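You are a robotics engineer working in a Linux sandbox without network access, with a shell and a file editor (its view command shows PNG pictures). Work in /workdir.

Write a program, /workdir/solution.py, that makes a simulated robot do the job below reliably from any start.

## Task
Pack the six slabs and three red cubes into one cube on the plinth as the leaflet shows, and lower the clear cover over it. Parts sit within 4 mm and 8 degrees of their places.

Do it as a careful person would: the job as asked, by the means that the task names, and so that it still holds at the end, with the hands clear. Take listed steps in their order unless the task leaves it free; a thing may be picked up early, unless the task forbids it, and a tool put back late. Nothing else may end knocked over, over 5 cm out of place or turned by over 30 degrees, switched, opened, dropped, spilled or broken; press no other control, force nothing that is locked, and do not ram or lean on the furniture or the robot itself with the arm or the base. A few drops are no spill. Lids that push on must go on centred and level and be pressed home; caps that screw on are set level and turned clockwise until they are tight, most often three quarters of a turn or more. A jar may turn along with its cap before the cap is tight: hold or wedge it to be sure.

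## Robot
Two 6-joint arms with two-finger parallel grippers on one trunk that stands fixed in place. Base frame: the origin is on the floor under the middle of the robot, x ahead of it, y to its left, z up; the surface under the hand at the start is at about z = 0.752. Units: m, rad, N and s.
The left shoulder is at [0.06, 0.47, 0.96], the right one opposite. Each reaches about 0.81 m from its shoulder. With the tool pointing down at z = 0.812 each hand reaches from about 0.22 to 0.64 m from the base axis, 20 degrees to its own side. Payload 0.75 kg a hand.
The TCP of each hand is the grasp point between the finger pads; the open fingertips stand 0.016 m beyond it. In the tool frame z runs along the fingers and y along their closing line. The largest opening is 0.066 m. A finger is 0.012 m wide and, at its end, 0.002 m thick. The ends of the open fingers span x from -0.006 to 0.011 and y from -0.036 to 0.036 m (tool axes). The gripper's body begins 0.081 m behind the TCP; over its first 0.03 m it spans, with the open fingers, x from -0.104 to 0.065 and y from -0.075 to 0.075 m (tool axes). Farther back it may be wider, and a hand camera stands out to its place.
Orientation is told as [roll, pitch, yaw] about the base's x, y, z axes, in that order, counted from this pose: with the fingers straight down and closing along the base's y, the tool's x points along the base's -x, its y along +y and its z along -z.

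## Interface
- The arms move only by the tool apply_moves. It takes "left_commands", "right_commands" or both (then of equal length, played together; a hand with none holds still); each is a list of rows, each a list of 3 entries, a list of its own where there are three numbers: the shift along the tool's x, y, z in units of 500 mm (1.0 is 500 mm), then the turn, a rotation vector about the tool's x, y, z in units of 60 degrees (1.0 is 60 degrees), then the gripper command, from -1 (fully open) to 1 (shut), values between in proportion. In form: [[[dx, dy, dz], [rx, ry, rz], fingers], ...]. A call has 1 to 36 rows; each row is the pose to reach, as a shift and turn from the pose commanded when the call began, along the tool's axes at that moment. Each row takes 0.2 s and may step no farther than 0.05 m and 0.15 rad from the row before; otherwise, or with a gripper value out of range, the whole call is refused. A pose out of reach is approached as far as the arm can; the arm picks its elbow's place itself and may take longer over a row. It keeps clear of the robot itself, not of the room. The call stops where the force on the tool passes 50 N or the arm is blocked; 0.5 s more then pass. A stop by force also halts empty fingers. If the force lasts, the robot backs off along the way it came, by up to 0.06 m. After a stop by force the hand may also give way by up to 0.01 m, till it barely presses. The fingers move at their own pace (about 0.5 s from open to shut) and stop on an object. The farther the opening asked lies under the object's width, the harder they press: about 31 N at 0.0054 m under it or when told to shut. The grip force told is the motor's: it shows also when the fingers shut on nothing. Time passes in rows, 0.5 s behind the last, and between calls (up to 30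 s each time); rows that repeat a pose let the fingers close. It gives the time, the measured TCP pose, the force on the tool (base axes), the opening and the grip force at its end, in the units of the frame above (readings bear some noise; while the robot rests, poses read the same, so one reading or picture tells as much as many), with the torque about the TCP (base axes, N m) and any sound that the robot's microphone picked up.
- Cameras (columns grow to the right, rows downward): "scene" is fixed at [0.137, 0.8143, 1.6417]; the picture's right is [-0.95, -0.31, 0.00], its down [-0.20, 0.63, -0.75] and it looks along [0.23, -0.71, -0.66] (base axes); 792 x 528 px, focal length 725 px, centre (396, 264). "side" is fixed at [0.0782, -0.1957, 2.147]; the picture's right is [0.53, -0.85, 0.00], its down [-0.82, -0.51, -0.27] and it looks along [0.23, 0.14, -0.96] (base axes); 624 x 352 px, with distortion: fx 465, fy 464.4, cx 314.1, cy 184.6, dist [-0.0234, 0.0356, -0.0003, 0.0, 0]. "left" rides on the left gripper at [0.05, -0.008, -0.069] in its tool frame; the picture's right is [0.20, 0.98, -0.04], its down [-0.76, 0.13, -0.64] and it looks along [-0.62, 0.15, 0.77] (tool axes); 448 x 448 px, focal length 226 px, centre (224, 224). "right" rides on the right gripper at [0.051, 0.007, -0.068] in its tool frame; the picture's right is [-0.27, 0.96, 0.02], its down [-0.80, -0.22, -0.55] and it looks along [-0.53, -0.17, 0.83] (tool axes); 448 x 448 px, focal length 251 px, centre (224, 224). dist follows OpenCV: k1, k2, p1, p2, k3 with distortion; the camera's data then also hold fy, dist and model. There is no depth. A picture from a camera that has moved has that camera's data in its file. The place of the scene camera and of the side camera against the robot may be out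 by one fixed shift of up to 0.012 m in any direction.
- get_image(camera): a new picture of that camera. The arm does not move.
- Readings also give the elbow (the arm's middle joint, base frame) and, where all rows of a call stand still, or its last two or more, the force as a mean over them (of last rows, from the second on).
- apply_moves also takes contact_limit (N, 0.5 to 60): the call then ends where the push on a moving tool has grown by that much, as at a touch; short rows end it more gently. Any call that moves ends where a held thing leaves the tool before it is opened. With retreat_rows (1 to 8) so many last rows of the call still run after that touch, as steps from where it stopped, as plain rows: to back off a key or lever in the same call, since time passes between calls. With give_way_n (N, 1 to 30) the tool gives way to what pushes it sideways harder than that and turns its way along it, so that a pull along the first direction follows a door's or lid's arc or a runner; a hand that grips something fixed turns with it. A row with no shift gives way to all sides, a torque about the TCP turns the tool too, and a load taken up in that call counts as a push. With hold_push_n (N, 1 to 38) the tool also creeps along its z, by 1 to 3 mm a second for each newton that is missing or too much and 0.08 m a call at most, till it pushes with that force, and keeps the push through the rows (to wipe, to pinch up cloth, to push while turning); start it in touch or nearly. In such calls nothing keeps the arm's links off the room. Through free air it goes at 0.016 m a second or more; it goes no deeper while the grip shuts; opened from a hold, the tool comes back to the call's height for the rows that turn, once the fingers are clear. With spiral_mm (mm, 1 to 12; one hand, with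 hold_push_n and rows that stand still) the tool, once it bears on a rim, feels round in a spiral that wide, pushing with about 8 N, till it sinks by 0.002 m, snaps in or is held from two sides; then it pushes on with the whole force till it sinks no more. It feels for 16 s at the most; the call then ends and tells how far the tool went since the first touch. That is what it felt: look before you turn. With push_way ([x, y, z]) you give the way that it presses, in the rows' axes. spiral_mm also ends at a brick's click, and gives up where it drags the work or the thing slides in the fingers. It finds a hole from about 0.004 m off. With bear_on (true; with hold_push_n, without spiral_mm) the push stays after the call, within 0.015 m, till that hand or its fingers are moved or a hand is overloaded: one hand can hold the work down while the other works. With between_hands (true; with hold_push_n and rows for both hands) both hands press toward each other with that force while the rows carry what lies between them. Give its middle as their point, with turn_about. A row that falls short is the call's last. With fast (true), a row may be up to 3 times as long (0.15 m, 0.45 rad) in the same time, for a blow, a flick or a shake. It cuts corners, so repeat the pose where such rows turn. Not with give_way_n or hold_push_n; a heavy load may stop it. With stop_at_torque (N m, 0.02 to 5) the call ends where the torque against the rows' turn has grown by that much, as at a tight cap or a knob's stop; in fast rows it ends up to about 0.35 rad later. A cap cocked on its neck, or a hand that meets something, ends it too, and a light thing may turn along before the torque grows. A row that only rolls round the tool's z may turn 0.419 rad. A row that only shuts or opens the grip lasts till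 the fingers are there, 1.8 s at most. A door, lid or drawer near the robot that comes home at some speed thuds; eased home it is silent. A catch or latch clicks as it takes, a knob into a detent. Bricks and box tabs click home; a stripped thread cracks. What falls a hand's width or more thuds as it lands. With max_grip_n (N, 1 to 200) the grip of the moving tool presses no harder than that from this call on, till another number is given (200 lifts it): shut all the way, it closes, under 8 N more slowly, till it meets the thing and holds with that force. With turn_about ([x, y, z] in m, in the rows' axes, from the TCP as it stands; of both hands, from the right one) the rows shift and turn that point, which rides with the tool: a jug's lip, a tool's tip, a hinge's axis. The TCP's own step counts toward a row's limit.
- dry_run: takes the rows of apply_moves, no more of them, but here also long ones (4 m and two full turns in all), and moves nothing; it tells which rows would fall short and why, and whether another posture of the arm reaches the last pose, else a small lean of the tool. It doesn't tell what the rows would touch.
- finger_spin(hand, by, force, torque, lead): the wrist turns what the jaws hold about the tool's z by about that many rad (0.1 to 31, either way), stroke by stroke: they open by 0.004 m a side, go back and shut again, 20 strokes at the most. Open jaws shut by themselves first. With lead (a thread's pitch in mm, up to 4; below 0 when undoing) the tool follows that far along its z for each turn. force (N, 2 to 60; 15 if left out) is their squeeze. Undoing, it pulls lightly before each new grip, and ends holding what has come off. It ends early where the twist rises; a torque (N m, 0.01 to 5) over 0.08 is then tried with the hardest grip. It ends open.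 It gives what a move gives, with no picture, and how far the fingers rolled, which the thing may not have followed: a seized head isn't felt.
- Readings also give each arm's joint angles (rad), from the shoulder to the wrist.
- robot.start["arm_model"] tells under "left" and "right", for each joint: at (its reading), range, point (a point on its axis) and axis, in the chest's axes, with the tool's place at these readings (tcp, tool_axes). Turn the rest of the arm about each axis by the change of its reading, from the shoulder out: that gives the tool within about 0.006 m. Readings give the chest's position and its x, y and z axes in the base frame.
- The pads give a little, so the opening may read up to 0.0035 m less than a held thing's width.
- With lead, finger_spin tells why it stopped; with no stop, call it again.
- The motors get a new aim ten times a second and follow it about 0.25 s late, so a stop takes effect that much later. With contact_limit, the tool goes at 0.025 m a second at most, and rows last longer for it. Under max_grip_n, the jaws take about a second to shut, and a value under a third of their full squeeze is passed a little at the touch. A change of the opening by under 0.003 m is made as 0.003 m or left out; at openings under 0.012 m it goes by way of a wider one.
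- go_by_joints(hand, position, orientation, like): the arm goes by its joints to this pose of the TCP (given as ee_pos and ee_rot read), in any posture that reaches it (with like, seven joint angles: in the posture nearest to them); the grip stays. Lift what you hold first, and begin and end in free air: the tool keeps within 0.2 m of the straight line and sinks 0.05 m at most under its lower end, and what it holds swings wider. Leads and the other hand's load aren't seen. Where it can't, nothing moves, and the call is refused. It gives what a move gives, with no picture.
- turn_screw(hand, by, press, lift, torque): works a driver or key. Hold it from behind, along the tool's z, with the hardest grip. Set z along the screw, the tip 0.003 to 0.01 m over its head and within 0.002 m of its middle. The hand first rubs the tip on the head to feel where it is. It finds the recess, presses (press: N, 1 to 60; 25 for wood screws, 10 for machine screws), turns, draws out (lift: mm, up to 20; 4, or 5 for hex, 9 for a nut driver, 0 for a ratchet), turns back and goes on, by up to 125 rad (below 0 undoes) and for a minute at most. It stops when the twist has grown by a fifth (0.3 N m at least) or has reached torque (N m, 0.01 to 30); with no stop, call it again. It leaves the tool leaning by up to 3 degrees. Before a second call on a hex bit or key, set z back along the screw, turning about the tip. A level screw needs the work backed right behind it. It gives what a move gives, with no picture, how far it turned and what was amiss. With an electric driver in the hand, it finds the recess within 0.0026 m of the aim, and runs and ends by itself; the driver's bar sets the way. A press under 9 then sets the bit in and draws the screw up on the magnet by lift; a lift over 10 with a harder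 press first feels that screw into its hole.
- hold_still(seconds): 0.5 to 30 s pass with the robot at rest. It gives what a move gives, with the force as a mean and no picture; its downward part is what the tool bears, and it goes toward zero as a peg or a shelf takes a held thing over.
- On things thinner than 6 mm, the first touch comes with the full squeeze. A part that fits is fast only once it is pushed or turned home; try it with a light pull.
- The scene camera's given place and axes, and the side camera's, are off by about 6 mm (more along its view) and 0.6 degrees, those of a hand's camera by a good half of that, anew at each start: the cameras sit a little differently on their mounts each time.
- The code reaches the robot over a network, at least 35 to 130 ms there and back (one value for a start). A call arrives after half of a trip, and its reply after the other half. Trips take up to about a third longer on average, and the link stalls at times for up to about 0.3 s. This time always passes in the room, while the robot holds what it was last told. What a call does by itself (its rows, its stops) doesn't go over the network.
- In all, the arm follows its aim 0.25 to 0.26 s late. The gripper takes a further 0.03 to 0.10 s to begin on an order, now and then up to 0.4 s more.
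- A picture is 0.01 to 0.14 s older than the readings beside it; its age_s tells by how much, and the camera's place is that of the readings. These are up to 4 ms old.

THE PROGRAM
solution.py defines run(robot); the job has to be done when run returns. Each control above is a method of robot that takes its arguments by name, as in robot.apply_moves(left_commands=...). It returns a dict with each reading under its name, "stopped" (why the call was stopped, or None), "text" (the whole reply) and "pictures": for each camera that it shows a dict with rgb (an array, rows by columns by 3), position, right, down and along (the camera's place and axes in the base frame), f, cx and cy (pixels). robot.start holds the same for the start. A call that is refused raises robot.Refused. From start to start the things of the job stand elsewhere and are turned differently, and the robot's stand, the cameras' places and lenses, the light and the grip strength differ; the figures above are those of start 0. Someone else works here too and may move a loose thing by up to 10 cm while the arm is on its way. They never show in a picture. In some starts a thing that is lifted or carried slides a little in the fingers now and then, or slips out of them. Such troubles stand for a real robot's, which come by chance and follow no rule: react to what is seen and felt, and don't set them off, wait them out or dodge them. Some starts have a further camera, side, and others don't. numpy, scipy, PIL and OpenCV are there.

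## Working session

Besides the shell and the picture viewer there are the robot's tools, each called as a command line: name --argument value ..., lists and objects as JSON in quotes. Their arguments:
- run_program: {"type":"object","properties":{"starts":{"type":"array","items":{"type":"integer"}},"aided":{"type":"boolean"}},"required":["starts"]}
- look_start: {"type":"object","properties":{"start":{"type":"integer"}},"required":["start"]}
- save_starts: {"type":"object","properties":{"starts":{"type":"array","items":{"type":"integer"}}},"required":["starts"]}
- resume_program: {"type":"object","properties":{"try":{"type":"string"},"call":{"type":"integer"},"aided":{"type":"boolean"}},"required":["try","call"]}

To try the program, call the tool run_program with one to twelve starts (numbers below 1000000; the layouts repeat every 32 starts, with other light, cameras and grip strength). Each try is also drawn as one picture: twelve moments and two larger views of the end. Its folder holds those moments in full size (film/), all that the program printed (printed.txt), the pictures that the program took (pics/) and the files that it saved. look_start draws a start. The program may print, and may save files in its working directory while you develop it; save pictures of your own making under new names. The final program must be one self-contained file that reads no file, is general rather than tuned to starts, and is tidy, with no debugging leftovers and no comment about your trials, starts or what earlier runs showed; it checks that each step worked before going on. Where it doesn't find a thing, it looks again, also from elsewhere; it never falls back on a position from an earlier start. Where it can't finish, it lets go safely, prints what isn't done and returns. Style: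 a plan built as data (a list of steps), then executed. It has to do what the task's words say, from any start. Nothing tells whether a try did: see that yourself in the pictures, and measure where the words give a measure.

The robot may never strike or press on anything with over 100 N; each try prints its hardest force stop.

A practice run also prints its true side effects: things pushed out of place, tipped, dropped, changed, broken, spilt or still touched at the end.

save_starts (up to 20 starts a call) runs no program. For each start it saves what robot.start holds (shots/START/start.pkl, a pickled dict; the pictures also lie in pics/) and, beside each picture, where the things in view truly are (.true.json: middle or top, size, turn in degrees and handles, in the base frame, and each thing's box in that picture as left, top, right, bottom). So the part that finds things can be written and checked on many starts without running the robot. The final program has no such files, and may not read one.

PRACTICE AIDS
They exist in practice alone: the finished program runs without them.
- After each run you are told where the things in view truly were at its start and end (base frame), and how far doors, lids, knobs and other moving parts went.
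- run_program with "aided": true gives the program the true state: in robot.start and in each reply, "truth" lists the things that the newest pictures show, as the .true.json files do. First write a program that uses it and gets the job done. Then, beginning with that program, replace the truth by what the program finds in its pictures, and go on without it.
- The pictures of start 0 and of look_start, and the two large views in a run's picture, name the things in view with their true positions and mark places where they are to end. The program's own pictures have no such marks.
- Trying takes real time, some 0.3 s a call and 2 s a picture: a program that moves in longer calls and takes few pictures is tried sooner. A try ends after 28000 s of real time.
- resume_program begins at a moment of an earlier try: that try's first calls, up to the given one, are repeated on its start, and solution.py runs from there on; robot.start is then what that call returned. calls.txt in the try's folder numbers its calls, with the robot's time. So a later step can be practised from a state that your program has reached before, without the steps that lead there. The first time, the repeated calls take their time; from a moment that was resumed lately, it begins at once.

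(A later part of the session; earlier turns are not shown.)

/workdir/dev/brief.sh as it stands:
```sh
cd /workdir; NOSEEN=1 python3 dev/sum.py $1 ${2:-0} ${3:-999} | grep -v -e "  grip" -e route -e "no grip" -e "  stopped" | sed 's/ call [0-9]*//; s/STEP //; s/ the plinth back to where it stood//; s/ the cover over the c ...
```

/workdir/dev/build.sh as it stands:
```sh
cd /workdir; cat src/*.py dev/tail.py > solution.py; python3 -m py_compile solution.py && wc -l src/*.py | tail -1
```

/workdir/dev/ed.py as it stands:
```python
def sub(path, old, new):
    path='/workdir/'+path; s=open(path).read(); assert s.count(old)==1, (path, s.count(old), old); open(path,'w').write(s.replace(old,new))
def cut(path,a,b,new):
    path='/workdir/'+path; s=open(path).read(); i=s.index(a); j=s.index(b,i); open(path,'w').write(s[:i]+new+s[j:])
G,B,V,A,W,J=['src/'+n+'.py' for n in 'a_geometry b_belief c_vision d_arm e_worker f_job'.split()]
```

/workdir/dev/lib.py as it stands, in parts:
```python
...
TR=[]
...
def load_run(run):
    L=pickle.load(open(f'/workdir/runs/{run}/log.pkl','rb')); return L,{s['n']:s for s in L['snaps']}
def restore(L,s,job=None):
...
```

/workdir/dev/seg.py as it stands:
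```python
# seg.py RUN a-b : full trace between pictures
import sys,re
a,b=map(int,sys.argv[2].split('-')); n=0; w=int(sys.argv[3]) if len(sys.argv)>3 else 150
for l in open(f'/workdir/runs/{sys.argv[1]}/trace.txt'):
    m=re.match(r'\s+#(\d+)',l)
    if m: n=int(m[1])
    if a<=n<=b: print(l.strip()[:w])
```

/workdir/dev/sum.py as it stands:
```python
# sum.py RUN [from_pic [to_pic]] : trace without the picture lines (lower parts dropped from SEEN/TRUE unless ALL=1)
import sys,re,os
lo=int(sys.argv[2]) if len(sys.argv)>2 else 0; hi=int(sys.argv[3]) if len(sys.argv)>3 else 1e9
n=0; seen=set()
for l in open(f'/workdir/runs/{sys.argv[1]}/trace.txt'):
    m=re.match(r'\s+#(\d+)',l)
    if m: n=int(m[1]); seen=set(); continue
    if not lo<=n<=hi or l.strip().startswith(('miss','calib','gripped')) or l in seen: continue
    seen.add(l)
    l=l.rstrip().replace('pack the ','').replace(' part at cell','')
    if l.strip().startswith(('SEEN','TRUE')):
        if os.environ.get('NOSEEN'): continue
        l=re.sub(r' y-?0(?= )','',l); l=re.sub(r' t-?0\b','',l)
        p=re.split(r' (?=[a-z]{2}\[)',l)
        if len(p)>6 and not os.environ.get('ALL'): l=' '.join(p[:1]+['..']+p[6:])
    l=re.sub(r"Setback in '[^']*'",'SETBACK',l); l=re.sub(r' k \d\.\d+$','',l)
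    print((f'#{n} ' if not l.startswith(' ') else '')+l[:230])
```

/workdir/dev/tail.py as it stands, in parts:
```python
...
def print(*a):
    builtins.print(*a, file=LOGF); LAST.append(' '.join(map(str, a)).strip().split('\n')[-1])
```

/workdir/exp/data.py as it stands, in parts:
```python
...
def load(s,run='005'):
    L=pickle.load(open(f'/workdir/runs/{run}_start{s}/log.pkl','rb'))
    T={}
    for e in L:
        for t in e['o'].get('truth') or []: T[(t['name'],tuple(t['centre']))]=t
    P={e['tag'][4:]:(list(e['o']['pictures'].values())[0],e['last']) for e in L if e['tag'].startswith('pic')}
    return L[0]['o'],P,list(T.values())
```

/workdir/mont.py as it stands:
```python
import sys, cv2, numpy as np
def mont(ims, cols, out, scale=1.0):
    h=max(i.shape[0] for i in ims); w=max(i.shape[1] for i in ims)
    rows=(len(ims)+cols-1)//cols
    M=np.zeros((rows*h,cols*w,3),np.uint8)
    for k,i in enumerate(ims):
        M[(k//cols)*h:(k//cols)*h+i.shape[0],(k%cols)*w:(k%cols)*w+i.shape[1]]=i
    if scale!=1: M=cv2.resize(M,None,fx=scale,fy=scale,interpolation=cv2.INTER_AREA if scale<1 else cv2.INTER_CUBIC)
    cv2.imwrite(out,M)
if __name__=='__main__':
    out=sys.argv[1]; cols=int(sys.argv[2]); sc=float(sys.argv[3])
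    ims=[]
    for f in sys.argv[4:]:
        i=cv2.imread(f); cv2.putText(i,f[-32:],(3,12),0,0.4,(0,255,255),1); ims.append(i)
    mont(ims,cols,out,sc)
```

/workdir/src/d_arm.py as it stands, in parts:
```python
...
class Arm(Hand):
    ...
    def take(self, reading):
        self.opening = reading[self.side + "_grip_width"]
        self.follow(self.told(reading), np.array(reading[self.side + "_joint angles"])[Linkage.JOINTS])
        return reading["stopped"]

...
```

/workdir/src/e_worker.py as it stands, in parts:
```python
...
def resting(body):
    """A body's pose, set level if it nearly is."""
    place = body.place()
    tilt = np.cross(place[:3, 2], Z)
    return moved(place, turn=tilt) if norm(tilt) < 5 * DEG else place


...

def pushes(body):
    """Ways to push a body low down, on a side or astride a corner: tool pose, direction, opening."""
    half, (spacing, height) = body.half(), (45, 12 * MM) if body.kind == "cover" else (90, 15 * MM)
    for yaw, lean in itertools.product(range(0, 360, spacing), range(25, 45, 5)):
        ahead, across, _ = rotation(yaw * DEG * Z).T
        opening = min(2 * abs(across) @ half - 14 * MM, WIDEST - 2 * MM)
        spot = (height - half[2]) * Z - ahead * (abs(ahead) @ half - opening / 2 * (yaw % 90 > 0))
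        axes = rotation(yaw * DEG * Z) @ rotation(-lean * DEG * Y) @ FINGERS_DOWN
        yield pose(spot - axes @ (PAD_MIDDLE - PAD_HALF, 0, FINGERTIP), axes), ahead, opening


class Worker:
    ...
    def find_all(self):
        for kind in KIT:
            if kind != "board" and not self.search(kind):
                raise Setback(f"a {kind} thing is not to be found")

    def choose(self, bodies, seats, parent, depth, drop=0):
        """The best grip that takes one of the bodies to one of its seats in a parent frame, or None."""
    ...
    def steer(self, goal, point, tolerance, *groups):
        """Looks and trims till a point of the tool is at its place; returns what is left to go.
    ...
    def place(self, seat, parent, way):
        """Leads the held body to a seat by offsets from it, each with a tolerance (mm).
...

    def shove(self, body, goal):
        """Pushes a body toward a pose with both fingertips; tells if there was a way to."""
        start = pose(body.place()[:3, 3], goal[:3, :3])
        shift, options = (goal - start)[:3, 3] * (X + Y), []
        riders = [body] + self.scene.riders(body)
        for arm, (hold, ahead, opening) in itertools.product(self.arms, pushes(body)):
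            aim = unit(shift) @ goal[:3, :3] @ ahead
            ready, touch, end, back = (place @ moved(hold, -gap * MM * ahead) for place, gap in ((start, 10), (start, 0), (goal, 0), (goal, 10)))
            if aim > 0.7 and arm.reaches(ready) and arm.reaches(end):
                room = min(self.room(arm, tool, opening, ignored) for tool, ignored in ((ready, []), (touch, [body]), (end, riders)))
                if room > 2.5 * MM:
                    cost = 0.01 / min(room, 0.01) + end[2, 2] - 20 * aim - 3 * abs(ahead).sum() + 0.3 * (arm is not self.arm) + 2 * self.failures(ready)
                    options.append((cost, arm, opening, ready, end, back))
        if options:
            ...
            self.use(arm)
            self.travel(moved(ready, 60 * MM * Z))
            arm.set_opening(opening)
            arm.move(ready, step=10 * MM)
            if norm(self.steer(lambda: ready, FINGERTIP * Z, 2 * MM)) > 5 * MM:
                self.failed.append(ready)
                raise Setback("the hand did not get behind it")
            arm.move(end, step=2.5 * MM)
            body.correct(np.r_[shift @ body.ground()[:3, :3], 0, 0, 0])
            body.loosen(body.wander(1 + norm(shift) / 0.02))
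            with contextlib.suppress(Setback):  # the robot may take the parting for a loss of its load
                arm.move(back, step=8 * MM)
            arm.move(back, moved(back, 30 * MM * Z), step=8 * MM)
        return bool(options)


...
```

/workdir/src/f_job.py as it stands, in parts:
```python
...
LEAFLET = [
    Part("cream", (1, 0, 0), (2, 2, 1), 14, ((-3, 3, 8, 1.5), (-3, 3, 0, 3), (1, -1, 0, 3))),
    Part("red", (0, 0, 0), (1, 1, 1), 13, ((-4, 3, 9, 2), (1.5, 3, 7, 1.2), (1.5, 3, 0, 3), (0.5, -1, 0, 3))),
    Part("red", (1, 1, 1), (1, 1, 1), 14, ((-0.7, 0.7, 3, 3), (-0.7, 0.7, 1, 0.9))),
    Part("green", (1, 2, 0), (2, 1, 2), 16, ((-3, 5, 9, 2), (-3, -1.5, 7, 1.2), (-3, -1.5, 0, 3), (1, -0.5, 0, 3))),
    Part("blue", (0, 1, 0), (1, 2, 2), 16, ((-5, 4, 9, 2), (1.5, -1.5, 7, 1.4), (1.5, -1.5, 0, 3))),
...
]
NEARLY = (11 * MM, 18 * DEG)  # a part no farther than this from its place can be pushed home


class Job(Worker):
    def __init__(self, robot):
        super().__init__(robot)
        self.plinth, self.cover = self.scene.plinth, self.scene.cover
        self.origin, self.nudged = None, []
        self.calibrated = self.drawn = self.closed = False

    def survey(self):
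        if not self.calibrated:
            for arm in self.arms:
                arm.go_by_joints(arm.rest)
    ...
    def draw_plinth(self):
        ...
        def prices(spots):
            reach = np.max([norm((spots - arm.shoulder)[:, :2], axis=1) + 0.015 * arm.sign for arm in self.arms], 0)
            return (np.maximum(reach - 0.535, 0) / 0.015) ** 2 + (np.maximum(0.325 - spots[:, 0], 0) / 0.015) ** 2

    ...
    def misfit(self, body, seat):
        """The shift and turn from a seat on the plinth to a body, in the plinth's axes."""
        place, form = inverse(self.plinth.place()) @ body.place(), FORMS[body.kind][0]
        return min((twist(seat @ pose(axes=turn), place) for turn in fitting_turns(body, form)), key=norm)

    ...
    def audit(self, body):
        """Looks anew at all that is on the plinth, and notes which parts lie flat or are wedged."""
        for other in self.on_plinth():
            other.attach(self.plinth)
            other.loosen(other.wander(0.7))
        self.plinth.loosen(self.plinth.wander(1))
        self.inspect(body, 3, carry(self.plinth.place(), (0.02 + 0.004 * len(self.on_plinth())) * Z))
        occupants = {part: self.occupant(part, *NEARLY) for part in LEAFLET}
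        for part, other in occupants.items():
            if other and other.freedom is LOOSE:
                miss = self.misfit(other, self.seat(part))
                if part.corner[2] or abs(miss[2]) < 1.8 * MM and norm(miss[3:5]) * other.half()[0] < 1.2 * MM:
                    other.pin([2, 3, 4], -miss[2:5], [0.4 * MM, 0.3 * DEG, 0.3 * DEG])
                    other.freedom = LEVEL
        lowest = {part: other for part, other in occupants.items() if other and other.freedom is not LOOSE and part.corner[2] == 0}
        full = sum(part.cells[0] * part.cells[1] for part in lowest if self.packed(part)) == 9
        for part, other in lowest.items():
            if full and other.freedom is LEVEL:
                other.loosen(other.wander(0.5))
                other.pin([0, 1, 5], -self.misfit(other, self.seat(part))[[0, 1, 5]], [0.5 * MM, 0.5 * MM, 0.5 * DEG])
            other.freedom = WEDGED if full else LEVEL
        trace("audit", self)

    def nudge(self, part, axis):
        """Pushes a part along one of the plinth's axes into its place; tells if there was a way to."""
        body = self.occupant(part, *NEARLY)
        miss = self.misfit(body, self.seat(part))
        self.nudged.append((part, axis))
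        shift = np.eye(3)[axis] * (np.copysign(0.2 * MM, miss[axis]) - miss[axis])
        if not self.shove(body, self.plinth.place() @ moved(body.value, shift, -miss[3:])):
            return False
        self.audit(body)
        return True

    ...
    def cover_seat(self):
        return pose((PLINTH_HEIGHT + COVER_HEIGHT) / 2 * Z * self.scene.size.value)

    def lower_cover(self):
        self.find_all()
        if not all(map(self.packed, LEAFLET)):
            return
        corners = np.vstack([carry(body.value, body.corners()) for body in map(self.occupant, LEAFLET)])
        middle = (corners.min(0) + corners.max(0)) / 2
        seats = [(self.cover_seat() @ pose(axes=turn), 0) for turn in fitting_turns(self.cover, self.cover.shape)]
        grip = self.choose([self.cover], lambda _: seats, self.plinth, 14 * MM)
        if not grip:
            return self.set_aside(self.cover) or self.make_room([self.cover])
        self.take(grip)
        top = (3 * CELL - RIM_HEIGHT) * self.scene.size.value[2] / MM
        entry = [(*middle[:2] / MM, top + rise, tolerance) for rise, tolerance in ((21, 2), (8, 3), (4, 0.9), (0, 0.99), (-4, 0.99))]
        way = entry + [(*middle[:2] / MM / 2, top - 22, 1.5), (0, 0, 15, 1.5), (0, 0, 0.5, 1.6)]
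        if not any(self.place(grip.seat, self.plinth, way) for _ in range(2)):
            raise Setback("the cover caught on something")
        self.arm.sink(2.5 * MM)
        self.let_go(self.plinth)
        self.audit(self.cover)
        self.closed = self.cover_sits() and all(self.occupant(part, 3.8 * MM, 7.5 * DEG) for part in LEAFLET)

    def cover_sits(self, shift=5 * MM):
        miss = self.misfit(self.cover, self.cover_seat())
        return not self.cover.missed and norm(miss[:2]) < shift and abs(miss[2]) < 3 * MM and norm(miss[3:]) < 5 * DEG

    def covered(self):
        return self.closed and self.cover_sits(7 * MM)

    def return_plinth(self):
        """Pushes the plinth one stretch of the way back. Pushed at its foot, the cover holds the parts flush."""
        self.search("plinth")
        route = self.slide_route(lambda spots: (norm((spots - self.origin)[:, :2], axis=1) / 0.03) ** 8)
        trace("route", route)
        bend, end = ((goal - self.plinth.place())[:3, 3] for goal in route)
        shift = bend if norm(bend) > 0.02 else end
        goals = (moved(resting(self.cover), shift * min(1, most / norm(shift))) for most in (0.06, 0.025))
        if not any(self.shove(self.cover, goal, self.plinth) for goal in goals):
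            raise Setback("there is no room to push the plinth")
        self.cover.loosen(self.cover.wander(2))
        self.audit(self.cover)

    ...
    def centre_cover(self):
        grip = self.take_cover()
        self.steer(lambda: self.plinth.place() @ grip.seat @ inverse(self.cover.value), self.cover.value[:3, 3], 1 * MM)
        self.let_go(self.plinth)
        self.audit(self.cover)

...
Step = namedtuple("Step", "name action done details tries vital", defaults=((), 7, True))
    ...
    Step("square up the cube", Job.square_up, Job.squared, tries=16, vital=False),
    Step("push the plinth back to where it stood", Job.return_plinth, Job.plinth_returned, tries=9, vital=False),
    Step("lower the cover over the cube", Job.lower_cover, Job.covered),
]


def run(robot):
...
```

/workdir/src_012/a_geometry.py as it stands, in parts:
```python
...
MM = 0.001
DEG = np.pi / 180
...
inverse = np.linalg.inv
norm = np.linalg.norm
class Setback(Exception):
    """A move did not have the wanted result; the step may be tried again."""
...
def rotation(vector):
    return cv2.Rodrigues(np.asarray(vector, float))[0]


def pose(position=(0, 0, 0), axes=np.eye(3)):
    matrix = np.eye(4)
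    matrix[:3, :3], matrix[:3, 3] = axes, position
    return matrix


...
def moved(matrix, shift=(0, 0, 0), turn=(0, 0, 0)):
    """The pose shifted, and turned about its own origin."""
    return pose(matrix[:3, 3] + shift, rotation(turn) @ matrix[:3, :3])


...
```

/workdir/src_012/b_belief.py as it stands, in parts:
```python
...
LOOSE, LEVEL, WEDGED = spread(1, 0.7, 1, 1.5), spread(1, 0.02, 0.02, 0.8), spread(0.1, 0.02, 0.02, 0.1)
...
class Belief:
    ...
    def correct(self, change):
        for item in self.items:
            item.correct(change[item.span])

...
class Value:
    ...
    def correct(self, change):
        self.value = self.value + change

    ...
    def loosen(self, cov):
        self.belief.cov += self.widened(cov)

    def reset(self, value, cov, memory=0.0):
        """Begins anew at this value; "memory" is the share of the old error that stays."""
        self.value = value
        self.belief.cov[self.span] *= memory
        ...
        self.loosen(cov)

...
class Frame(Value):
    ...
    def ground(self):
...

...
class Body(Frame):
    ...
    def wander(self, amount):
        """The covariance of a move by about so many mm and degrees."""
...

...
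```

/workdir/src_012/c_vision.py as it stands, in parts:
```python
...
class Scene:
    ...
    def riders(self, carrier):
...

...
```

```bash
cd /workdir/dev && python3 - <<'E'
from ed import *
sub(J,'''    def lower_cover(self):
        self.find_all()
''','''    def lower_cover(self):
        self.closed = False
        self.find_all()
''')
sub(J,'''        grip = self.take_cover()
        self.steer(lambda: self.plinth.place() @ grip.seat @ inverse(self.cover.value), self.cover.value[:3, 3], 1 * MM)
''','''        miss = self.misfit(self.cover, self.cover_seat())
        seat = moved(self.cover.value, -miss[:3], -miss[3:])
        grip = self.choose([self.cover], lambda _: [(seat, 0)], self.plinth, 14 * MM)
        if not grip:
            raise Setback("the cover's knob is out of reach")
        self.take(grip)
        self.steer(lambda: self.plinth.place() @ seat @ inverse(self.cover.value), self.cover.value[:3, 3], 1 * MM)
''')
sub(J,'''            other.freedom = WEDGED if full else LEVEL
''','''            other.freedom = WEDGED if full else LEVEL
        if all(occupants.values()):
            occupants[CORE].reset(self.seat(CORE), WEDGED)
''')
sub(J,'''NEARLY = (11''','''CORE = LEAFLET[2]  # hidden and shut in by the others in the end
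NEARLY = (11''')
sub(J,'''    Step("push the plinth back to where it stood", Job.return_plinth, Job.plinth_returned, tries=9, vital=False),
    Step("lower the cover over the cube", Job.lower_cover, Job.covered),
''','''    Step("lower the cover over the cube", Job.lower_cover, Job.covered),
    Step("push the plinth back to where it stood", Job.return_plinth, Job.plinth_returned, tries=9, vital=False),
    Step("centre the cover", Job.centre_cover, Job.cover_centred, tries=3, vital=False),
''')
sub(W,'''    def shove(self, body, goal):
        """Pushes a body toward a pose with both fingertips; tells if there was a way to."""
''','''    def shove(self, body, goal, load):
        """Pushes a body toward a pose with both fingertips; tells if there was a way to.

        The load is what slides: the body itself or the one that bears it.
        """
''')
sub(W,'''        riders = [body] + self.scene.riders(body)
''','''        riders = [load] + self.scene.riders(load)
''')
sub(W,'''            body.correct(np.r_[shift @ body.ground()[:3, :3], 0, 0, 0])
            body.loosen(body.wander(1 + norm(shift) / 0.02))
''','''            load.correct(np.r_[shift @ load.ground()[:3, :3], 0, 0, 0])
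            load.loosen(load.wander(1 + norm(shift) / 0.02))
''')
sub(J,'''moved(body.value, shift, -miss[3:])):''','''moved(body.value, shift, -miss[3:]), body):''')
E
cat > t_push.py <<'E'
from lib import *
L,S=load_run('012_start13'); j=restore(L,S[28]); rng=np.random.default_rng(1)
for b in j.scene.bodies:
    if b.kind not in('plinth','cover'): b.known=False
j.cover.parent=j.plinth
class Stop(Exception): pass
def use(a): raise Stop
j.use=use
for k,floor in ((.93,.742),(1.07,.742),(1.07,.762)):
  j.scene.size.value=np.ones(3)*k; j.table.value=pose(floor*Z); j.cover.value=j.cover_seat()
  for x in (.29,.30,.31,.32,.33,.34,.5,.54):
    row='';row2=''
    for yaw in range(0,90,6):
        j.plinth.value=pose((x,0,.012*k),rotation(yaw*DEG*Z))
        try: j.shove(j.cover,moved(j.cover.place(),.025*X),j.plinth); row+='.'
        except Stop: row+='#'
        if x>.45: row2+='#' if j.choose([j.cover],lambda _:[(j.cover.value,0)],j.plinth,.014) else '.'
        TR.clear()
    print(k,floor,x,row,row2)
E
OPENBLAS_NUM_THREADS=1 python3 t_push.py; cd ..; grep -h "^  route" runs/01[02]_start*/trace.txt | awk '$2>"[42"' | grep -v "\[4.*\[4.*\[[45]" | head -30
```

```text
0.93 0.742 0.29 ............... 
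0.93 0.742 0.3 ............... 
0.93 0.742 0.31 ............... 
0.93 0.742 0.32 ............... 
0.93 0.742 0.33 ##..########..# 
0.93 0.742 0.34 ############### 
0.93 0.742 0.5 ############### ###############
0.93 0.742 0.54 ############### ###############
1.07 0.742 0.29 ............... 
1.07 0.742 0.3 ............... 
1.07 0.742 0.31 ............... 
1.07 0.742 0.32 ............... 
1.07 0.742 0.33 ......#..#..... 
1.07 0.742 0.34 .############## 
1.07 0.742 0.5 ############### ###############
1.07 0.742 0.54 ############### ###############
1.07 0.762 0.29 ##......#...... 
1.07 0.762 0.3 ####...###....# 
1.07 0.762 0.31 ######.######## 
1.07 0.762 0.32 ############### 
1.07 0.762 0.33 ############### 
1.07 0.762 0.34 ############### 
1.07 0.762 0.5 ############### ###############
1.07 0.762 0.54 ############### ###############
  route [479.6 -9.7] [323.6 14.3] [323.6 14.3]
  route [481.1 -15.1] [325.1 14.9] [325.1 14.9]
  route [435.2 -16.1] [321.2 19.9] [321.2 19.9]
  route [513.7 94.6] [405.7 70.6] [321.7 16.6]
  route [513.2 94.5] [405.2 70.5] [321.2 16.5]
  route [512.6 95.1] [404.6 71.1] [326.6 17.1]
  route [513.8 93.6] [393.8 69.6] [321.8 15.6]
  route [514.7 92.9] [394.7 68.9] [322.7 14.9]
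  route [455.0 67.8] [323.0 19.8] [323.0 19.8]
  route [494.7 -54.7] [314.7 -6.7] [314.7 -6.7]
  route [458.0 62.5] [320.0 14.5] [320.0 14.5]
  route [460.5 20.1] [322.5 20.1] [322.5 20.1]
  route [533.8 -23.1] [323.8 18.9] [323.8 18.9]
  route [420.1 -0.7] [516.1 -18.7] [516.1 -18.7]
  route [493.2 -3.2] [517.2 -15.2] [517.2 -15.2]
  route [492.4 -40.0] [324.4 14.0] [324.4 14.0]
  route [481.2 -15.0] [325.2 15.0] [325.2 15.0]
  route [435.5 -15.5] [321.5 14.5] [321.5 14.5]
  route [513.7 96.1] [399.7 72.1] [321.7 18.1]
  route [498.4 -53.1] [294.4 -23.1] [300.4 6.9]
  route [573.0 1.8] [321.0 -76.2] [303.0 -4.2]
  route [573.1 2.0] [309.1 -76.0] [303.1 -4.0]
  route [573.1 2.0] [309.1 -76.0] [303.1 -4.0]
  route [573.1 2.0] [315.1 -76.0] [303.1 -4.0]
  route [573.2 2.0] [309.2 -76.0] [303.2 -4.0]
  route [573.2 2.0] [315.2 -76.0] [303.2 -4.0]
  route [519.3 15.7] [321.3 15.7] [321.3 15.7]
  route [519.3 15.7] [321.3 15.7] [321.3 15.7]
  route [519.3 15.7] [321.3 15.7] [321.3 15.7]
  route [519.3 15.7] [321.3 15.7] [321.3 15.7]
```

```bash
cd /workdir/dev && python3 - <<'E'
from ed import *
sub(W,'''def pushes(body):
    """Ways to push a body low down, on a side or astride a corner: tool pose, direction, opening."""
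    half, (spacing, height) = body.half(), (45, 12 * MM) if body.kind == "cover" else (90, 15 * MM)
''','''def pushes(body, height):
    """Ways to push a body, on a side or astride a corner: tool pose, direction, opening."""
    half, spacing = body.half(), 45 if body.kind == "cover" else 90
''')
sub(W,'''    def shove(self, body, goal, load):
        """Pushes a body toward a pose with both fingertips; tells if there was a way to.
''','''    def shove(self, body, goal, height, load):
        """Pushes a body toward a pose with both fingertips, so high up; tells if there was a way to.
''')
sub(W,'pushes(body)):','pushes(body, height)):')
sub(J,'''moved(body.value, shift, -miss[3:]), body):''','''moved(body.value, shift, -miss[3:]), 15 * MM, body):''')
sub(J,'''        goals = (moved(resting(self.cover), shift * min(1, most / norm(shift))) for most in (0.06, 0.025))
        if not any(self.shove(self.cover, goal, self.plinth) for goal in goals):
''','''        if not any(self.shove(self.cover, moved(resting(self.cover), shift * min(1, most / norm(shift))), height, self.plinth)
                   for most, height in STRETCHES):
''')
sub(J,'''

class Job(Worker):''','''
STRETCHES = np.array([(60, 12), (25, 12), (20, 24), (15, 38)]) * MM  # length and height of a push


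class Job(Worker):''')
sub(J,'''(np.maximum(reach - 0.535, 0) / 0.015) ** 2 + (np.maximum(0.325 - spots[:, 0], 0) / 0.015) ** 2''','''(np.maximum(reach - 0.545, 0) / 0.015) ** 2 + (np.maximum(0.345 - spots[:, 0], 0) / 0.018) ** 2''')
E
sed -i 's/^NEARLY = (11 \* MM, 18 \* DEG)  # a part no farther than this from its place can be pushed home$/&/' ../src/f_job.py; grep -n "STRETCHES =" -B3 -A3 ../src/f_job.py
cat > t_push.py <<'E'
from lib import *
L,S=load_run('012_start13'); j=restore(L,S[28]); rng=np.random.default_rng(1)
for b in j.scene.bodies:
    if b.kind not in('plinth','cover'): b.known=False
j.cover.parent=j.plinth
class Stop(Exception): pass
def use(a): raise Stop
j.use=use
for k,floor in ((.93,.742),(1.07,.742),(1.0,.752)):
  j.scene.size.value=np.ones(3)*k; j.table.value=pose(floor*Z); j.cover.value=j.cover_seat()
  for x in (.30,.31,.32,.33):
    row=''
    for yaw in range(0,90,6):
        j.plinth.value=pose((x,0,.012*k),rotation(yaw*DEG*Z))
        try:
            for i,h in enumerate((.012,.024,.038)): j.shove(j.cover,moved(j.cover.place(),.025*X),h,j.plinth)
            row+='.'
        except Stop: row+=str(i)
        TR.clear()
    print(k,floor,x,row)
E
OPENBLAS_NUM_THREADS=1 python3 t_push.py
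```

```text
19-CORE = LEAFLET[2]  # hidden and shut in by the others in the end
20-NEARLY = (11 * MM, 18 * DEG)  # a part no farther than this from its place can be pushed home
21-
22:STRETCHES = np.array([(60, 12), (25, 12), (20, 24), (15, 38)]) * MM  # length and height of a push
23-
24-
25-class Job(Worker):
0.93 0.742 0.3 11122.211222211
0.93 0.742 0.31 111122111122111
0.93 0.742 0.32 111111111111111
0.93 0.742 0.33 001100000000110
1.07 0.742 0.3 112222221222221
1.07 0.742 0.31 111222211222211
1.07 0.742 0.32 111112111122111
1.07 0.742 0.33 211111022011111
1.0 0.752 0.3 001122100121110
1.0 0.752 0.31 000011100011100
1.0 0.752 0.32 000000000000000
1.0 0.752 0.33 000000000000000
```

```bash
cd /workdir && sed -i '21d' src/f_job.py && bash dev/build.sh && cat dev/all_survey.sh dev/t_survey.py
```

```text
 1700 total
cd /workdir; rm -f tmp/fp*.png; export OPENBLAS_NUM_THREADS=1; python3 dev/t_survey.py "[0,1,2,3,4,5]" > tmp/o1 & python3 dev/t_survey.py "[6,7,9,10,11,14]" >tmp/o2; wait; cat tmp/o1 tmp/o2 | grep -oE "^[0-9].*|[a-z]+ MISSING|boa [^|]*" | tr '\n' ' ' | sed -E 's/ ([0-9]+ t [0-9])/\n\1/g'; python3 mont.py tmp/a.png 1 1 tmp/fp*.png
from lib import *
from data import load,STARTS
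def compare(sc,T):
    out=[]
    for t in T:
        k=[k for k in KIT if (k+' slab' in t['name'] or t['name']==k+' cube' or (k in('plinth','cover','board') and t['name'].endswith(k) and 'puzzle board' not in t['name']))]
        if not k or t['centre'][0]>.7 or abs(t['centre'][1])>.45: continue
        c=sc.known(k[0])
        b=min(c,key=lambda b:norm(b.place()[:2,3]-t['centre'][:2])) if c else None
        if b is None or norm(b.place()[:2,3]-t['centre'][:2])>.02: out.append(k[0]+' MISSING'); continue
        P=b.place(); d=(P[:3,3]-t['centre'])*1e3+(13*Z if k[0]=='cover' else 0)
        yaw=(np.degrees(np.arctan2(P[1,0],P[0,0]))-t['yaw']+45)%90-45; tilt=np.degrees(np.arccos(min(1,P[2,2])))-min(t['tilt']%90,90-t['tilt']%90)
        out.append('%s %.0f %.0f %.0f y%.0f t%.0f'%(k[0][:3],*d,yaw,tilt))
    return ' | '.join(sorted(out))
FP=[]
def note(sc,v,old,T,s,tag):
    for b in sc.known():
        if b in old: continue
        d=min([norm(b.place()[:2,3]-t['centre'][:2]) for t in T if b.kind+' slab' in t['name'] or t['name']==b.kind+' cube' or t['name'].endswith(' '+b.kind)]+[9])
        if d>.028 or (b.kind in('green','blue') and b.shape.half[2]<.02) or (b.kind=='cream' and b.shape.half[2]>.02):
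            im=cv2.copyMakeBorder(draw(sc,v,'',3,[b]),150,150,150,150,0); u=np.int32(v.project(b.place()[:3,3])*3); im=im[u[1]:u[1]+300,u[0]:u[0]+300].copy(); cv2.putText(im,f'{s} {tag} {b.kind} {d*1e3:.0f}',(3,16),0,.5,(0,255,255),1); FP.append(im); mont(FP,6,f'/workdir/tmp/fp{eval(sys.argv[1])[0]}.png')
if __name__=='__main__':
  verbose=len(sys.argv)>2
  mo=pickle.load(open('/workdir/tmp/mounts.pkl','rb'))
  for s in (eval(sys.argv[1]) if len(sys.argv)>1 else STARTS):
    st,P,T=load(s); be=Belief(); H={h:Hand(be,st,h) for h in('left','right')}; sc=Scene(be); ims=[]; t0=time.time(); cnt=[]
    for h in H:
        for tag in [f'{h} fingers {k}' for k in range(3)]+[f'{h} survey {k}' for k in range(8)]:
            pic,rd=P[tag]; hd=H[h]; hd.opening=rd[h+'_grip_width']; hd.follow(camera_pose(pic)@inverse(hd.bracket)); v=View(pic,hd); TR.clear(); t1=time.time()
            if 'fingers' in tag:
                hd.fingers.shape=finger_shape(hd.opening); m=sc.match(v,[hd.fingers])
                if verbose: print(tag,m,twist(hd.bracket,hd.camera.value)*1e3,mo[s,h]*1e3)
                continue
            old=sc.known(); seen=sc.track(v); note(sc,v,old,T,s,tag); ims.append(draw(sc,v,tag,1)); cnt.append('%d%s'%(len(sc.known()),'!'*sum(a[0]=='again' for a in TR)))
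            if verbose:
                print(tag,round(time.time()-t1,1),len(seen),len(sc.known()))
                for a in TR:
                    if a[0]=='track': print('   track',' '.join('%s %.2f/%.2f'%(b.kind,*m) for b,m in zip(a[2],a[3]) if m.share))
                    elif a[3].found>.5 or a[0]=='again': print('   ',a[0],a[2].kind,np.array(a[3]),np.array(a[4:]))
    k=np.mean([t['size'][0]/.11 for t in T if 'plinth' in t['name']]+[t['size'][2]/.1012 for t in T if 'cover' in t['name']])
    print(s,'t %.0f'%(time.time()-t0),' '.join(cnt),'k %.3f true %.3f'%(sc.size.value[0],k)); print('   ',compare(sc,T))
    mont(ims,4,f'/workdir/tmp/s{s}.png')
```

run_program --starts '[4,7,11,13,15,3]' --aided true

```text
start 4: the program ran to its end; ended at 932 s after 687 calls; force stops 0; side effects: none; picture: runs/013_start4/film.png
truly, at the start (base frame, m): cube puzzle plinth middle [0.454, 0.068, 0.755], turned 67.0 degrees; cream slab middle [0.422, -0.088, 0.765], turned 50.0 degrees; red cube middle [0.553, 0.284, 0.765], turned 8.0 degrees; red cube middle [0.492, 0.312, 0.765], turned 74.0 degrees; green slab middle [0.595, 0.271, 0.777], turned 105.0 degrees; blue slab middle [0.415, 0.254, 0.777], turned -3.0 degrees; cream slab middle [0.467, -0.157, 0.765], turned -117.0 degrees; green slab middle [0.596, 0.182, 0.777], turned -75.0 degrees; blue slab middle [0.509, 0.261, 0.777], turned -170.0 degrees; red cube middle [0.415, 0.199, 0.765], turned -65.0 degrees; clear cover middle [0.566, -0.164, 0.803], turned 97.0 degrees; ell-shaped cube piece middle [0.454, 0.403, 0.754], turned -58.0 degrees; purple parts board middle [0.51, 0.239, 0.748], turned -103.0 degrees; left-screw cube piece middle [0.549, 0.366, 0.765], turned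 22.0 degrees; small corner cube piece middle [0.421, 0.485, 0.754], turned -70.0 degrees; three-way cube piece middle [0.618, 0.427, 0.765], turned -116.0 degrees
truly, at the end (base frame, m): cube puzzle plinth middle [0.434, 0.056, 0.755], turned 72.0 degrees; cream slab middle [0.441, 0.041, 0.774], turned 162.0 degrees; red cube middle [0.405, 0.041, 0.774], turned 162.0 degrees; red cube middle [0.434, 0.055, 0.798], turned -108.0 degrees; green slab middle [0.452, 0.074, 0.786], turned -18.0 degrees; blue slab middle [0.452, 0.037, 0.809], turned -18.0 degrees; cream slab middle [0.427, 0.07, 0.821], turned -18.0 degrees; green slab middle [0.416, 0.037, 0.809], turned 162.0 degrees; blue slab middle [0.416, 0.074, 0.786], turned -18.0 degrees; red cube middle [0.463, 0.07, 0.821], turned 72.0 degrees; clear cover middle [0.433, 0.057, 0.816], turned 72.0 degrees; small corner cube piece middle [0.421, 0.485, 0.754], turned -70.0 degrees; ell-shaped cube piece middle [0.454, 0.403, 0.754], turned -58.0 degrees; zigzag cube piece middle [0.433, 0.577, 0.754], turned -104.0 degrees; code card middle [0.515, -0.491, 0.745], turned -80.0 degrees; left-screw cube piece middle [0.549, 0.366, 0.765], turned 22.0 degrees
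truly, parts that move: timer dial turns from 0 (shut) to 355 (open) degrees: 0 at the start, 0 to 0 on the way, 0 at the end
done 242 The cube is packed and covered.

start 7: the program ran to its end; ended at 880 s after 518 calls; force stops 0; side effects: none; picture: runs/013_start7/film.png
truly, at the start (base frame, m): cube puzzle plinth middle [0.465, 0.023, 0.756], turned -68.0 degrees; cream slab middle [0.431, -0.14, 0.767], turned 7.0 degrees; red cube middle [0.419, 0.286, 0.767], turned 43.0 degrees; red cube middle [0.449, 0.215, 0.767], turned -66.0 degrees; green slab middle [0.597, 0.279, 0.78], turned 56.0 degrees; blue slab middle [0.595, 0.145, 0.78], turned -179.0 degrees; cream slab middle [0.425, -0.221, 0.767], turned -26.0 degrees; green slab middle [0.499, 0.289, 0.78], turned 90.0 degrees; blue slab middle [0.501, 0.228, 0.78], turned -66.0 degrees; red cube middle [0.582, 0.222, 0.767], turned 50.0 degrees; clear cover middle [0.56, -0.157, 0.808], turned -164.0 degrees; purple parts board middle [0.503, 0.228, 0.748], turned -88.0 degrees; purple parts board middle [0.505, -0.166, 0.748], turned -72.0 degrees; ell-shaped cube piece middle [0.464, 0.391, 0.753], turned -46.0 degrees; left-screw cube piece middle [0.55, 0.358, 0.761], turned 67.0 degrees
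truly, at the end (base frame, m): cube puzzle plinth middle [0.364, 0.015, 0.756], turned -65.0 degrees; cream slab middle [0.345, 0.023, 0.829], turned -66.0 degrees; red cube middle [0.364, 0.015, 0.803], turned -156.0 degrees; red cube middle [0.353, -0.019, 0.777], turned 115.0 degrees; green slab middle [0.366, 0.045, 0.79], turned -155.0 degrees; blue slab middle [0.393, 0.014, 0.816], turned -156.0 degrees; cream slab middle [0.382, 0.01, 0.777], turned -65.0 degrees; green slab middle [0.363, -0.014, 0.816], turned 24.0 degrees; blue slab middle [0.335, 0.017, 0.79], turned 24.0 degrees; red cube middle [0.377, 0.05, 0.829], turned -66.0 degrees; clear cover middle [0.56, -0.157, 0.808], turned -164.0 degrees; small corner cube piece middle [0.439, 0.464, 0.752], turned -80.0 degrees; ell-shaped cube piece middle [0.464, 0.391, 0.753], turned -46.0 degrees; zigzag cube piece middle [0.448, 0.547, 0.753], turned -98.0 degrees; code card middle [0.471, -0.518, 0.744], turned -82.0 degrees; cherry puzzle frame middle [0.538, -0.358, 0.779], turned -7.0 degrees
done 185 Not done: pack the cream part at cell (0, 1, 2); lower the cover over the cube; push the plinth back to where it stood; centre the cover

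start 11: the program ran to its end; ended at 1677 s after 1022 calls; force stops 0; side effects: none; picture: runs/013_start11/film.png
truly, at the start (base frame, m): cube puzzle plinth middle [0.506, 0.101, 0.765], turned -178.0 degrees; cream slab middle [0.494, -0.011, 0.775], turned -13.0 degrees; red cube middle [0.548, 0.328, 0.775], turned -160.0 degrees; red cube middle [0.417, 0.39, 0.765], turned 28.0 degrees; green slab middle [0.501, 0.316, 0.787], turned 151.0 degrees; blue slab middle [0.596, 0.241, 0.787], turned 146.0 degrees; cream slab middle [0.404, -0.141, 0.775], turned 11.0 degrees; green slab middle [0.438, 0.306, 0.787], turned -106.0 degrees; blue slab middle [0.587, 0.297, 0.787], turned -25.0 degrees; red cube middle [0.501, 0.222, 0.775], turned 113.0 degrees; clear cover middle [0.548, -0.122, 0.812], turned 164.0 degrees; purple parts board middle [0.513, -0.099, 0.758], turned -107.0 degrees; purple parts board middle [0.514, 0.288, 0.758], turned -104.0 degrees; ell-shaped cube piece middle [0.469, 0.465, 0.764], turned -85.0 degrees; left-screw cube piece middle [0.542, 0.444, 0.772], turned 83.0 degrees; cherry puzzle frame middle [0.546, -0.277, 0.788], turned -7.0 degrees
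truly, at the end (base frame, m): cube puzzle plinth middle [0.376, 0.059, 0.765], turned -177.0 degrees; cream slab middle [0.365, 0.072, 0.83], turned -87.0 degrees; red cube middle [0.399, 0.084, 0.83], turned 3.0 degrees; red cube middle [0.377, 0.06, 0.807], turned -177.0 degrees; green slab middle [0.387, 0.083, 0.796], turned 3.0 degrees; blue slab middle [0.401, 0.05, 0.819], turned -178.0 degrees; cream slab middle [0.388, 0.049, 0.784], turned 3.0 degrees; green slab middle [0.365, 0.035, 0.819], turned -178.0 degrees; blue slab middle [0.353, 0.07, 0.796], turned 3.0 degrees; red cube middle [0.354, 0.036, 0.784], turned -87.0 degrees; clear cover middle [0.376, 0.06, 0.825], turned -178.0 degrees; purple parts board middle [0.513, -0.098, 0.758], turned -107.0 degrees; code card middle [0.48, -0.437, 0.754], turned -82.0 degrees; timer dial middle [0.484, -0.587, 0.801], turned to 0.0 degrees (shut 0.0, open 355.0); timer middle [0.484, -0.587, 0.77], turned -105.0 degrees; cherry puzzle frame middle [0.546, -0.277, 0.788], turned -7.0 degrees
truly, parts that move: timer dial turns from 0 (shut) to 355 (open) degrees: 0 at the start, 0 to 0 on the way, 0 at the end; sliding lid of the secret box slides from 0 (shut) to 66 (open) mm: 0 at the start, 0 to 0 on the way, 0 at the end; left code dial turns from 0 (shut) to 135 (open) degrees: -0 at the start, -0 to -0 on the way, -0 at the end
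done 331 RuntimeError: dev cut

start 13: the program ran to its end; ended at 1530 s after 988 calls; force stops 0; side effects: none; picture: runs/013_start13/film.png
truly, at the start (base frame, m): 
truly, at the end (base frame, m): 
done 331 RuntimeError: dev cut

start 15: the program ran to its end; ended at 876 s after 640 calls; force stops 0; side effects: none; picture: runs/013_start15/film.png
truly, at the start (base frame, m): 
truly, at the end (base frame, m): 
done 212 The cube is packed and covered.

start 3: the program ran to its end; ended at 861 s after 686 calls; force stops 1, the hardest at 53 N; side effects: none; picture: runs/013_start3/film.png
truly, at the start (base frame, m): cube puzzle plinth middle [0.408, -0.04, 0.754], turned -165.0 degrees; cream slab middle [0.432, -0.18, 0.765], turned 8.0 degrees; red cube middle [0.469, 0.046, 0.754], turned 148.0 degrees; red cube middle [0.427, 0.2, 0.765], turned 101.0 degrees; green slab middle [0.486, 0.16, 0.777], turned -165.0 degrees; blue slab middle [0.478, 0.215, 0.777], turned 15.0 degrees; cream slab middle [0.406, -0.259, 0.765], turned -58.0 degrees; green slab middle [0.582, 0.136, 0.777], turned 151.0 degrees; blue slab middle [0.561, 0.212, 0.777], turned -119.0 degrees; red cube middle [0.526, 0.119, 0.765], turned -152.0 degrees; clear cover middle [0.539, -0.259, 0.805], turned 39.0 degrees; purple parts board middle [0.475, -0.223, 0.747], turned -94.0 degrees; purple parts board middle [0.506, 0.161, 0.747], turned -88.0 degrees; ell-shaped cube piece middle [0.464, 0.307, 0.751], turned -85.0 degrees; cherry puzzle frame middle [0.547, -0.424, 0.778], turned -7.0 degrees; upper cherry bar middle [0.547, -0.428, 0.766], turned 38.0 degrees
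truly, at the end (base frame, m): cube puzzle plinth middle [0.383, -0.032, 0.754], turned -164.0 degrees; cream slab middle [0.399, -0.039, 0.775], turned 16.0 degrees; red cube middle [0.383, -0.031, 0.8], turned 16.0 degrees; red cube middle [0.366, -0.062, 0.775], turned -73.0 degrees; green slab middle [0.388, -0.003, 0.787], turned -164.0 degrees; blue slab middle [0.413, -0.036, 0.812], turned -163.0 degrees; cream slab middle [0.369, -0.024, 0.825], turned 17.0 degrees; green slab middle [0.381, -0.059, 0.812], turned -163.0 degrees; blue slab middle [0.356, -0.026, 0.787], turned 17.0 degrees; red cube middle [0.401, 0.0, 0.825], turned -163.0 degrees; clear cover middle [0.384, -0.032, 0.819], turned -73.0 degrees; small corner cube piece middle [0.442, 0.385, 0.751], turned -83.0 degrees; ell-shaped cube piece middle [0.464, 0.307, 0.751], turned -85.0 degrees; cherry puzzle frame middle [0.547, -0.424, 0.778], turned -7.0 degrees; upper cherry bar middle [0.547, -0.428, 0.766], turned 38.0 degrees; lower cherry bar middle [0.547, -0.428, 0.766], turned -52.0 degrees
done 242 The cube is packed and covered.
```

```bash
cd /workdir; for s in 7 11 13; do echo "== $s"; bash dev/brief.sh 013_start$s 120; done
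```

```text
== 7
#140 blue (201);#157 red (222);#170 cream (012);#170 SETBACK: there is no way to take the cream thing;#173 SETBACK: there is no way to take the cream thing;#173 cream (012);#176 SETBACK: there is no way to take the cream thing;#176 cream (012);#179 SETBACK: there is no way to take the cream thing;#179 cream (012);#182 SETBACK: there is no way to take the cream thing;#182 cream (012);#185 SETBACK: there is no way to take the cream thing;#185 Not done: cream (012); lower; push; centre the cover;

== 11
#120 blue (201);#136 red (222);#148 square up the cube; shove left cream [ 2.5 0.1 -0. ];#152 square up the cube; shove left red [ 0.1 -2.1 -0. ];#156 lower;#178 push; shove left cover [42.4 42.4 0. ];#179 SETBACK: the left arm was stopped: stopped in row 9 (left h;#179 push;#183 SETBACK: there is no room to push the plinth;#183 lower;#253 SETBACK: a blue thing is not to be found;#253 cream (100);#331 Traceback (most recentlast):; File "solution.py"line 1782in run; try: real_run(Spy(robot)); ~~~~~~~~^^^^^^^^^^^^; File "solution.py"line 1691in run; step.action(job*step.details); ~~~~~~~~~~~^^^^^^^^^^^^^^^^^^^^; File "solution.py"line 1542in pack; self.find_all(); ~~~~~~~~~~~~~^^; File "solution.py"line 1131in find_all; if kind != "board" and not self.search(kind):; ~~~~~~~~~~~^^^^^^; File "solution.py"line 1126in search; self.look_at(spot0.26heading * DEGkind); ~~~~~~~~~~~~^^^^^^^^^^^^^^^^^^^^^^^^^^^^^^^^^; File "solution.py"line 1090in look_at; return self.look(sought); ~~~~~~~~~^^^^^^^^; File "solution.py"line 1050in look; trace("picture"selfpicture); ~~~~~^^^^^^^^^^^^^^^^^^^^^^^^^^; File "solution.py"line 1739in trace; if DEV['n'] > 330: raise RuntimeError('dev cut'); ^^^^^^^^^^^^^^^^^^^^^^^^^^^^^;#331 RuntimeError: dev cut;#331 ;

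== 13
#131 cream (012);#142 green (001);#150 green (001);#170 blue (201);#186 red (222);#200 lower;#221 cream (012);#282 SETBACK: a cream thing is not to be found;#282 blue (010);#331 Traceback (most recentlast):; File "solution.py"line 1782in run; try: real_run(Spy(robot)); ~~~~~~~~^^^^^^^^^^^^; File "solution.py"line 1691in run; step.action(job*step.details); ~~~~~~~~~~~^^^^^^^^^^^^^^^^^^^^; File "solution.py"line 1542in pack; self.find_all(); ~~~~~~~~~~~~~^^; File "solution.py"line 1131in find_all; if kind != "board" and not self.search(kind):; ~~~~~~~~~~~^^^^^^; File "solution.py"line 1126in search; self.look_at(spot0.26heading * DEGkind); ~~~~~~~~~~~~^^^^^^^^^^^^^^^^^^^^^^^^^^^^^^^^^; File "solution.py"line 1090in look_at; return self.look(sought); ~~~~~~~~~^^^^^^^^; File "solution.py"line 1050in look; trace("picture"selfpicture); ~~~~~^^^^^^^^^^^^^^^^^^^^^^^^^^; File "solution.py"line 1739in trace; if DEV['n'] > 330: raise RuntimeError('dev cut'); ^^^^^^^^^^^^^^^^^^^^^^^^^^^^^;#331 RuntimeError: dev cut;#331 ;
```

```bash
cd /workdir && cat dev/sum.py; python3 dev/sum.py 013_start4 190 | cut -c1-200
```

```text
# sum.py RUN [from_pic [to_pic]] : trace without the picture lines (lower parts dropped from SEEN/TRUE unless ALL=1)
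import sys,re,os
lo=int(sys.argv[2]) if len(sys.argv)>2 else 0; hi=int(sys.argv[3]) if len(sys.argv)>3 else 1e9
n=0; seen=set()
for l in open(f'/workdir/runs/{sys.argv[1]}/trace.txt'):
    m=re.match(r'\s+#(\d+)',l)
    if m: n=int(m[1]); seen=set(); continue
    if not lo<=n<=hi or l.strip().startswith(('miss','calib','gripped')) or l in seen: continue
    seen.add(l)
    l=l.rstrip().replace('pack the ','').replace(' part at cell','')
    if l.strip().startswith(('SEEN','TRUE')):
        if os.environ.get('NOSEEN'): continue
        l=re.sub(r' y-?0(?= )','',l); l=re.sub(r' t-?0\b','',l)
        p=re.split(r' (?=[a-z]{2}\[)',l)
        if len(p)>6 and not os.environ.get('ALL'): l=' '.join(p[:1]+['..']+p[6:])
    l=re.sub(r"Setback in '[^']*'",'SETBACK',l); l=re.sub(r' k \d\.\d+$','',l)
    print((f'#{n} ' if not l.startswith(' ') else '')+l[:230])
  SEEN [354.0 7.8] .. cr[-1.5 0.2 0.6] gr[-1.1 -0.1 0.5] t1 bl[-0.6 -0.6 0.2] re[-1.5 0.8 0.2] y1
  TRUE [353.0 8.0] .. cr[-1.1 0.8 -0.2] gr[-1.7 0.8 -0.5] bl[-1.4 0.2 -0.5] re[-2.1 0.9 -0.2]
#193 STEP lower the cover over the cube call 546
  grip right cover [570.9 -164.8 788.7] lean 10 10 w [23.0 37.0] cost 0.4
  SEEN [353.8 5.6] .. cr[-0.6 -0.1 0.6] gr[-0.6 -0.1 0.5] t2 bl[-1.0 0.3 -0.0] re[-1.3 -0.5 0.5] co[-0.6 -0.2 0.4] t1
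  TRUE [353.0 8.0] .. cr[-0.1 -2.0 -0.1] gr[-0.7 -2.1 -0.5] bl[-0.4 -2.7 -0.5] re[-0.8 -2.9 -0.1] y-1 co[-0.3 -2.2 0.1] y-1
#218 STEP push the plinth back to where it stood call 608
  route [353.8 5.6] [443.8 59.6] [443.8 59.6]
   shove right cover [51.4 30.9  0. ] [ 38.   18.4 -90.6] -23.12006233949585
   stopped stopped in row 5 (right hand): the held thing left the tool; the commanded pose is now the measured one
#220 SETBACK: the right arm was stopped: stopped in row 5 (right hand): the held thing left the tool; the commanded pose is now the measured one
#220 STEP push the plinth back to where it stood call 620
  SEEN [394.7 34.7] .. cr[0.4 -0.7 0.6] gr[0.5 -0.7 0.5] y-1 t2 bl[-0.4 -0.1 -0.0] y-1 re[-0.4 -1.0 0.5] co[1.3 -2.0 -0.2]
  TRUE [393.0 35.0] .. cr[0.8 -1.7 -0.1] gr[0.8 -0.5 -0.5] bl[-0.1 -0.4 -0.5] re[0.8 -1.3 -0.1] co[1.9 -2.5 0.1]
  route [394.7 34.7] [442.7 58.7] [442.7 58.7]
   shove right cover [48. 24.  0.] [ 37.7  19.  -90.6] -23.011270012047802
   stopped stopped in row 3 (right hand): the held thing left the tool; the commanded pose is now the measured one
  SEEN [435.4 56.5] .. cr[1.3 -0.8 0.6] gr[0.5 -0.7 0.5] t1 bl[0.1 0.0 -0.0] y-1 re[0.1 -0.9 0.5] co[2.4 -1.9 -0.5] t1
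  TRUE [434.0 56.0] .. cr[0.7 -0.5 -0.2] gr[0.4 -0.3 -0.5] bl[0.6 -0.5 -0.5] re[0.9 -0.8 -0.2] co[1.9 -2.5 0.1]
#229 STEP centre the cover call 651
  grip left cover [437.2 54.0 802.2] lean 10 -10 w [23.0 37.0] cost 0.4
  SEEN [435.4 56.5] .. cr[0.5 -1.0 0.6] gr[0.7 -1.0 0.3] t2 bl[1.7 -0.8 0.1] re[-0.2 -1.1 0.5] co[-1.3 1.3 -0.4] t2
  TRUE [434.0 56.0] .. cr[0.7 -0.5 -0.2] gr[0.4 -0.3 -0.5] bl[-0.4 -0.8 -0.5] re[-0.1 -1.1 -0.2] co[-1.3 0.6 0.1]
#242 The cube is packed and covered.
```

```bash
cd /workdir && python3 dev/sum.py 013_start7 100 171 | cut -c1-170; python3 dev/seg.py 013_start7 157-168 130 | grep -e miss -e grip
```

```text
  SEEN [358.9 12.6] cr[0.4 -0.3 0.9] re[0.6 -0.3 0.5] re[-0.3 -1.1 0.4] gr[0.3 -0.0 0.0] bl[0.1 -0.4 0.4]
  TRUE [365.0 14.0] cr[0.5 -1.0 -0.5] re[0.6 0.1 -0.5] re[0.5 -1.3 -0.3] gr[0.3 0.1 -0.4] bl[0.4 -1.1 -0.4]
#108 STEP cream (0, 1, 2) call 322
  grip right cream [424.2 -142.1 764.4] lean 10 -10 w [51.2 65.2] cost 0.4
  SEEN [359.5 12.2] .. cr[-1.2 -1.0 0.8]
  TRUE [365.0 14.0] .. cr[-1.3 -0.8 -0.1]
#119 STEP green (0, 0, 1) call 353
  grip left green [494.6 287.9 775.4] lean 10 -10 w [51.2 65.2] cost 0.6
  SEEN [358.7 13.6] .. cr[-0.9 2.5 0.8] gr[0.6 -0.6 -0.2]
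  TRUE [364.0 15.0] .. cr[-0.5 3.3 -0.1] y-1 gr[0.6 -0.5 -0.2]
#140 STEP blue (2, 0, 1) call 405
  grip left blue [589.9 142.8 775.2] lean 18 18 w [51.2 65.2] cost 0.8
  SEEN [359.0 13.7] .. cr[-1.8 2.6 0.8] gr[-0.8 -0.4 0.0] bl[-0.3 -0.1 0.1]
  TRUE [364.0 15.0] .. cr[-0.9 2.4 -0.1] y-1 gr[-0.3 -0.1 -0.2] y-1 bl[0.1 -0.3 -0.2] y-1
#157 STEP red (2, 2, 2) call 447
  grip left red [576.8 219.6 762.1] lean 0 0 w [25.4 39.4] cost 0.0
  SEEN [359.1 13.5] .. cr[-1.7 3.1 0.9] y-1 gr[-0.8 0.0 0.2] y-1 bl[-0.2 0.2 0.2] re[0.2 0.9 -0.3]
  TRUE [364.0 15.0] .. cr[-0.9 2.4 -0.1] y-1 gr[-0.3 -0.1 -0.2] y-1 bl[0.1 -0.3 -0.2] y-1 re[0.8 0.4 -0.1] y-1
#170 STEP cream (0, 1, 2) call 482
  no grip
#170 SETBACK: there is no way to take the cream thing
grip left red [576.8 219.6 762.1] lean 0 0 w [25.4 39.4] cost 0.0
miss [1.1 0.4 -1.3] [-0.1 -0.0 0.1]
miss [1.3 0.4 1.3] [-0.3 -0.1 -0.1]
gripped [25.4 24.3]
miss [0.5 -1.7 -0.8] [-0.4 -0.1 0.0] held [4.5 -0.4 19.5] [0.2 -0.5]
miss [-0.7 -0.9 0.7] [-0.4 0.1 0.0] held [4.5 -0.4 19.5] [0.2 -0.5]
miss [0.2 -1.3 0.7] [-0.6 0.4 -0.0] held [4.4 -0.4 19.5] [0.7 -0.9]
miss [-1.4 -6.0 0.8] [-0.7 0.5 -0.1] held [4.4 -0.4 19.4] [0.8 -1.0]
miss [2.2 -4.4 3.6] [-0.9 0.0 0.3] held [4.5 -0.4 19.4] [0.7 -1.0]
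miss [0.7 -0.4 3.1] [-0.2 0.5 0.4] held [4.4 -0.4 19.4] [0.6 -1.1]
```

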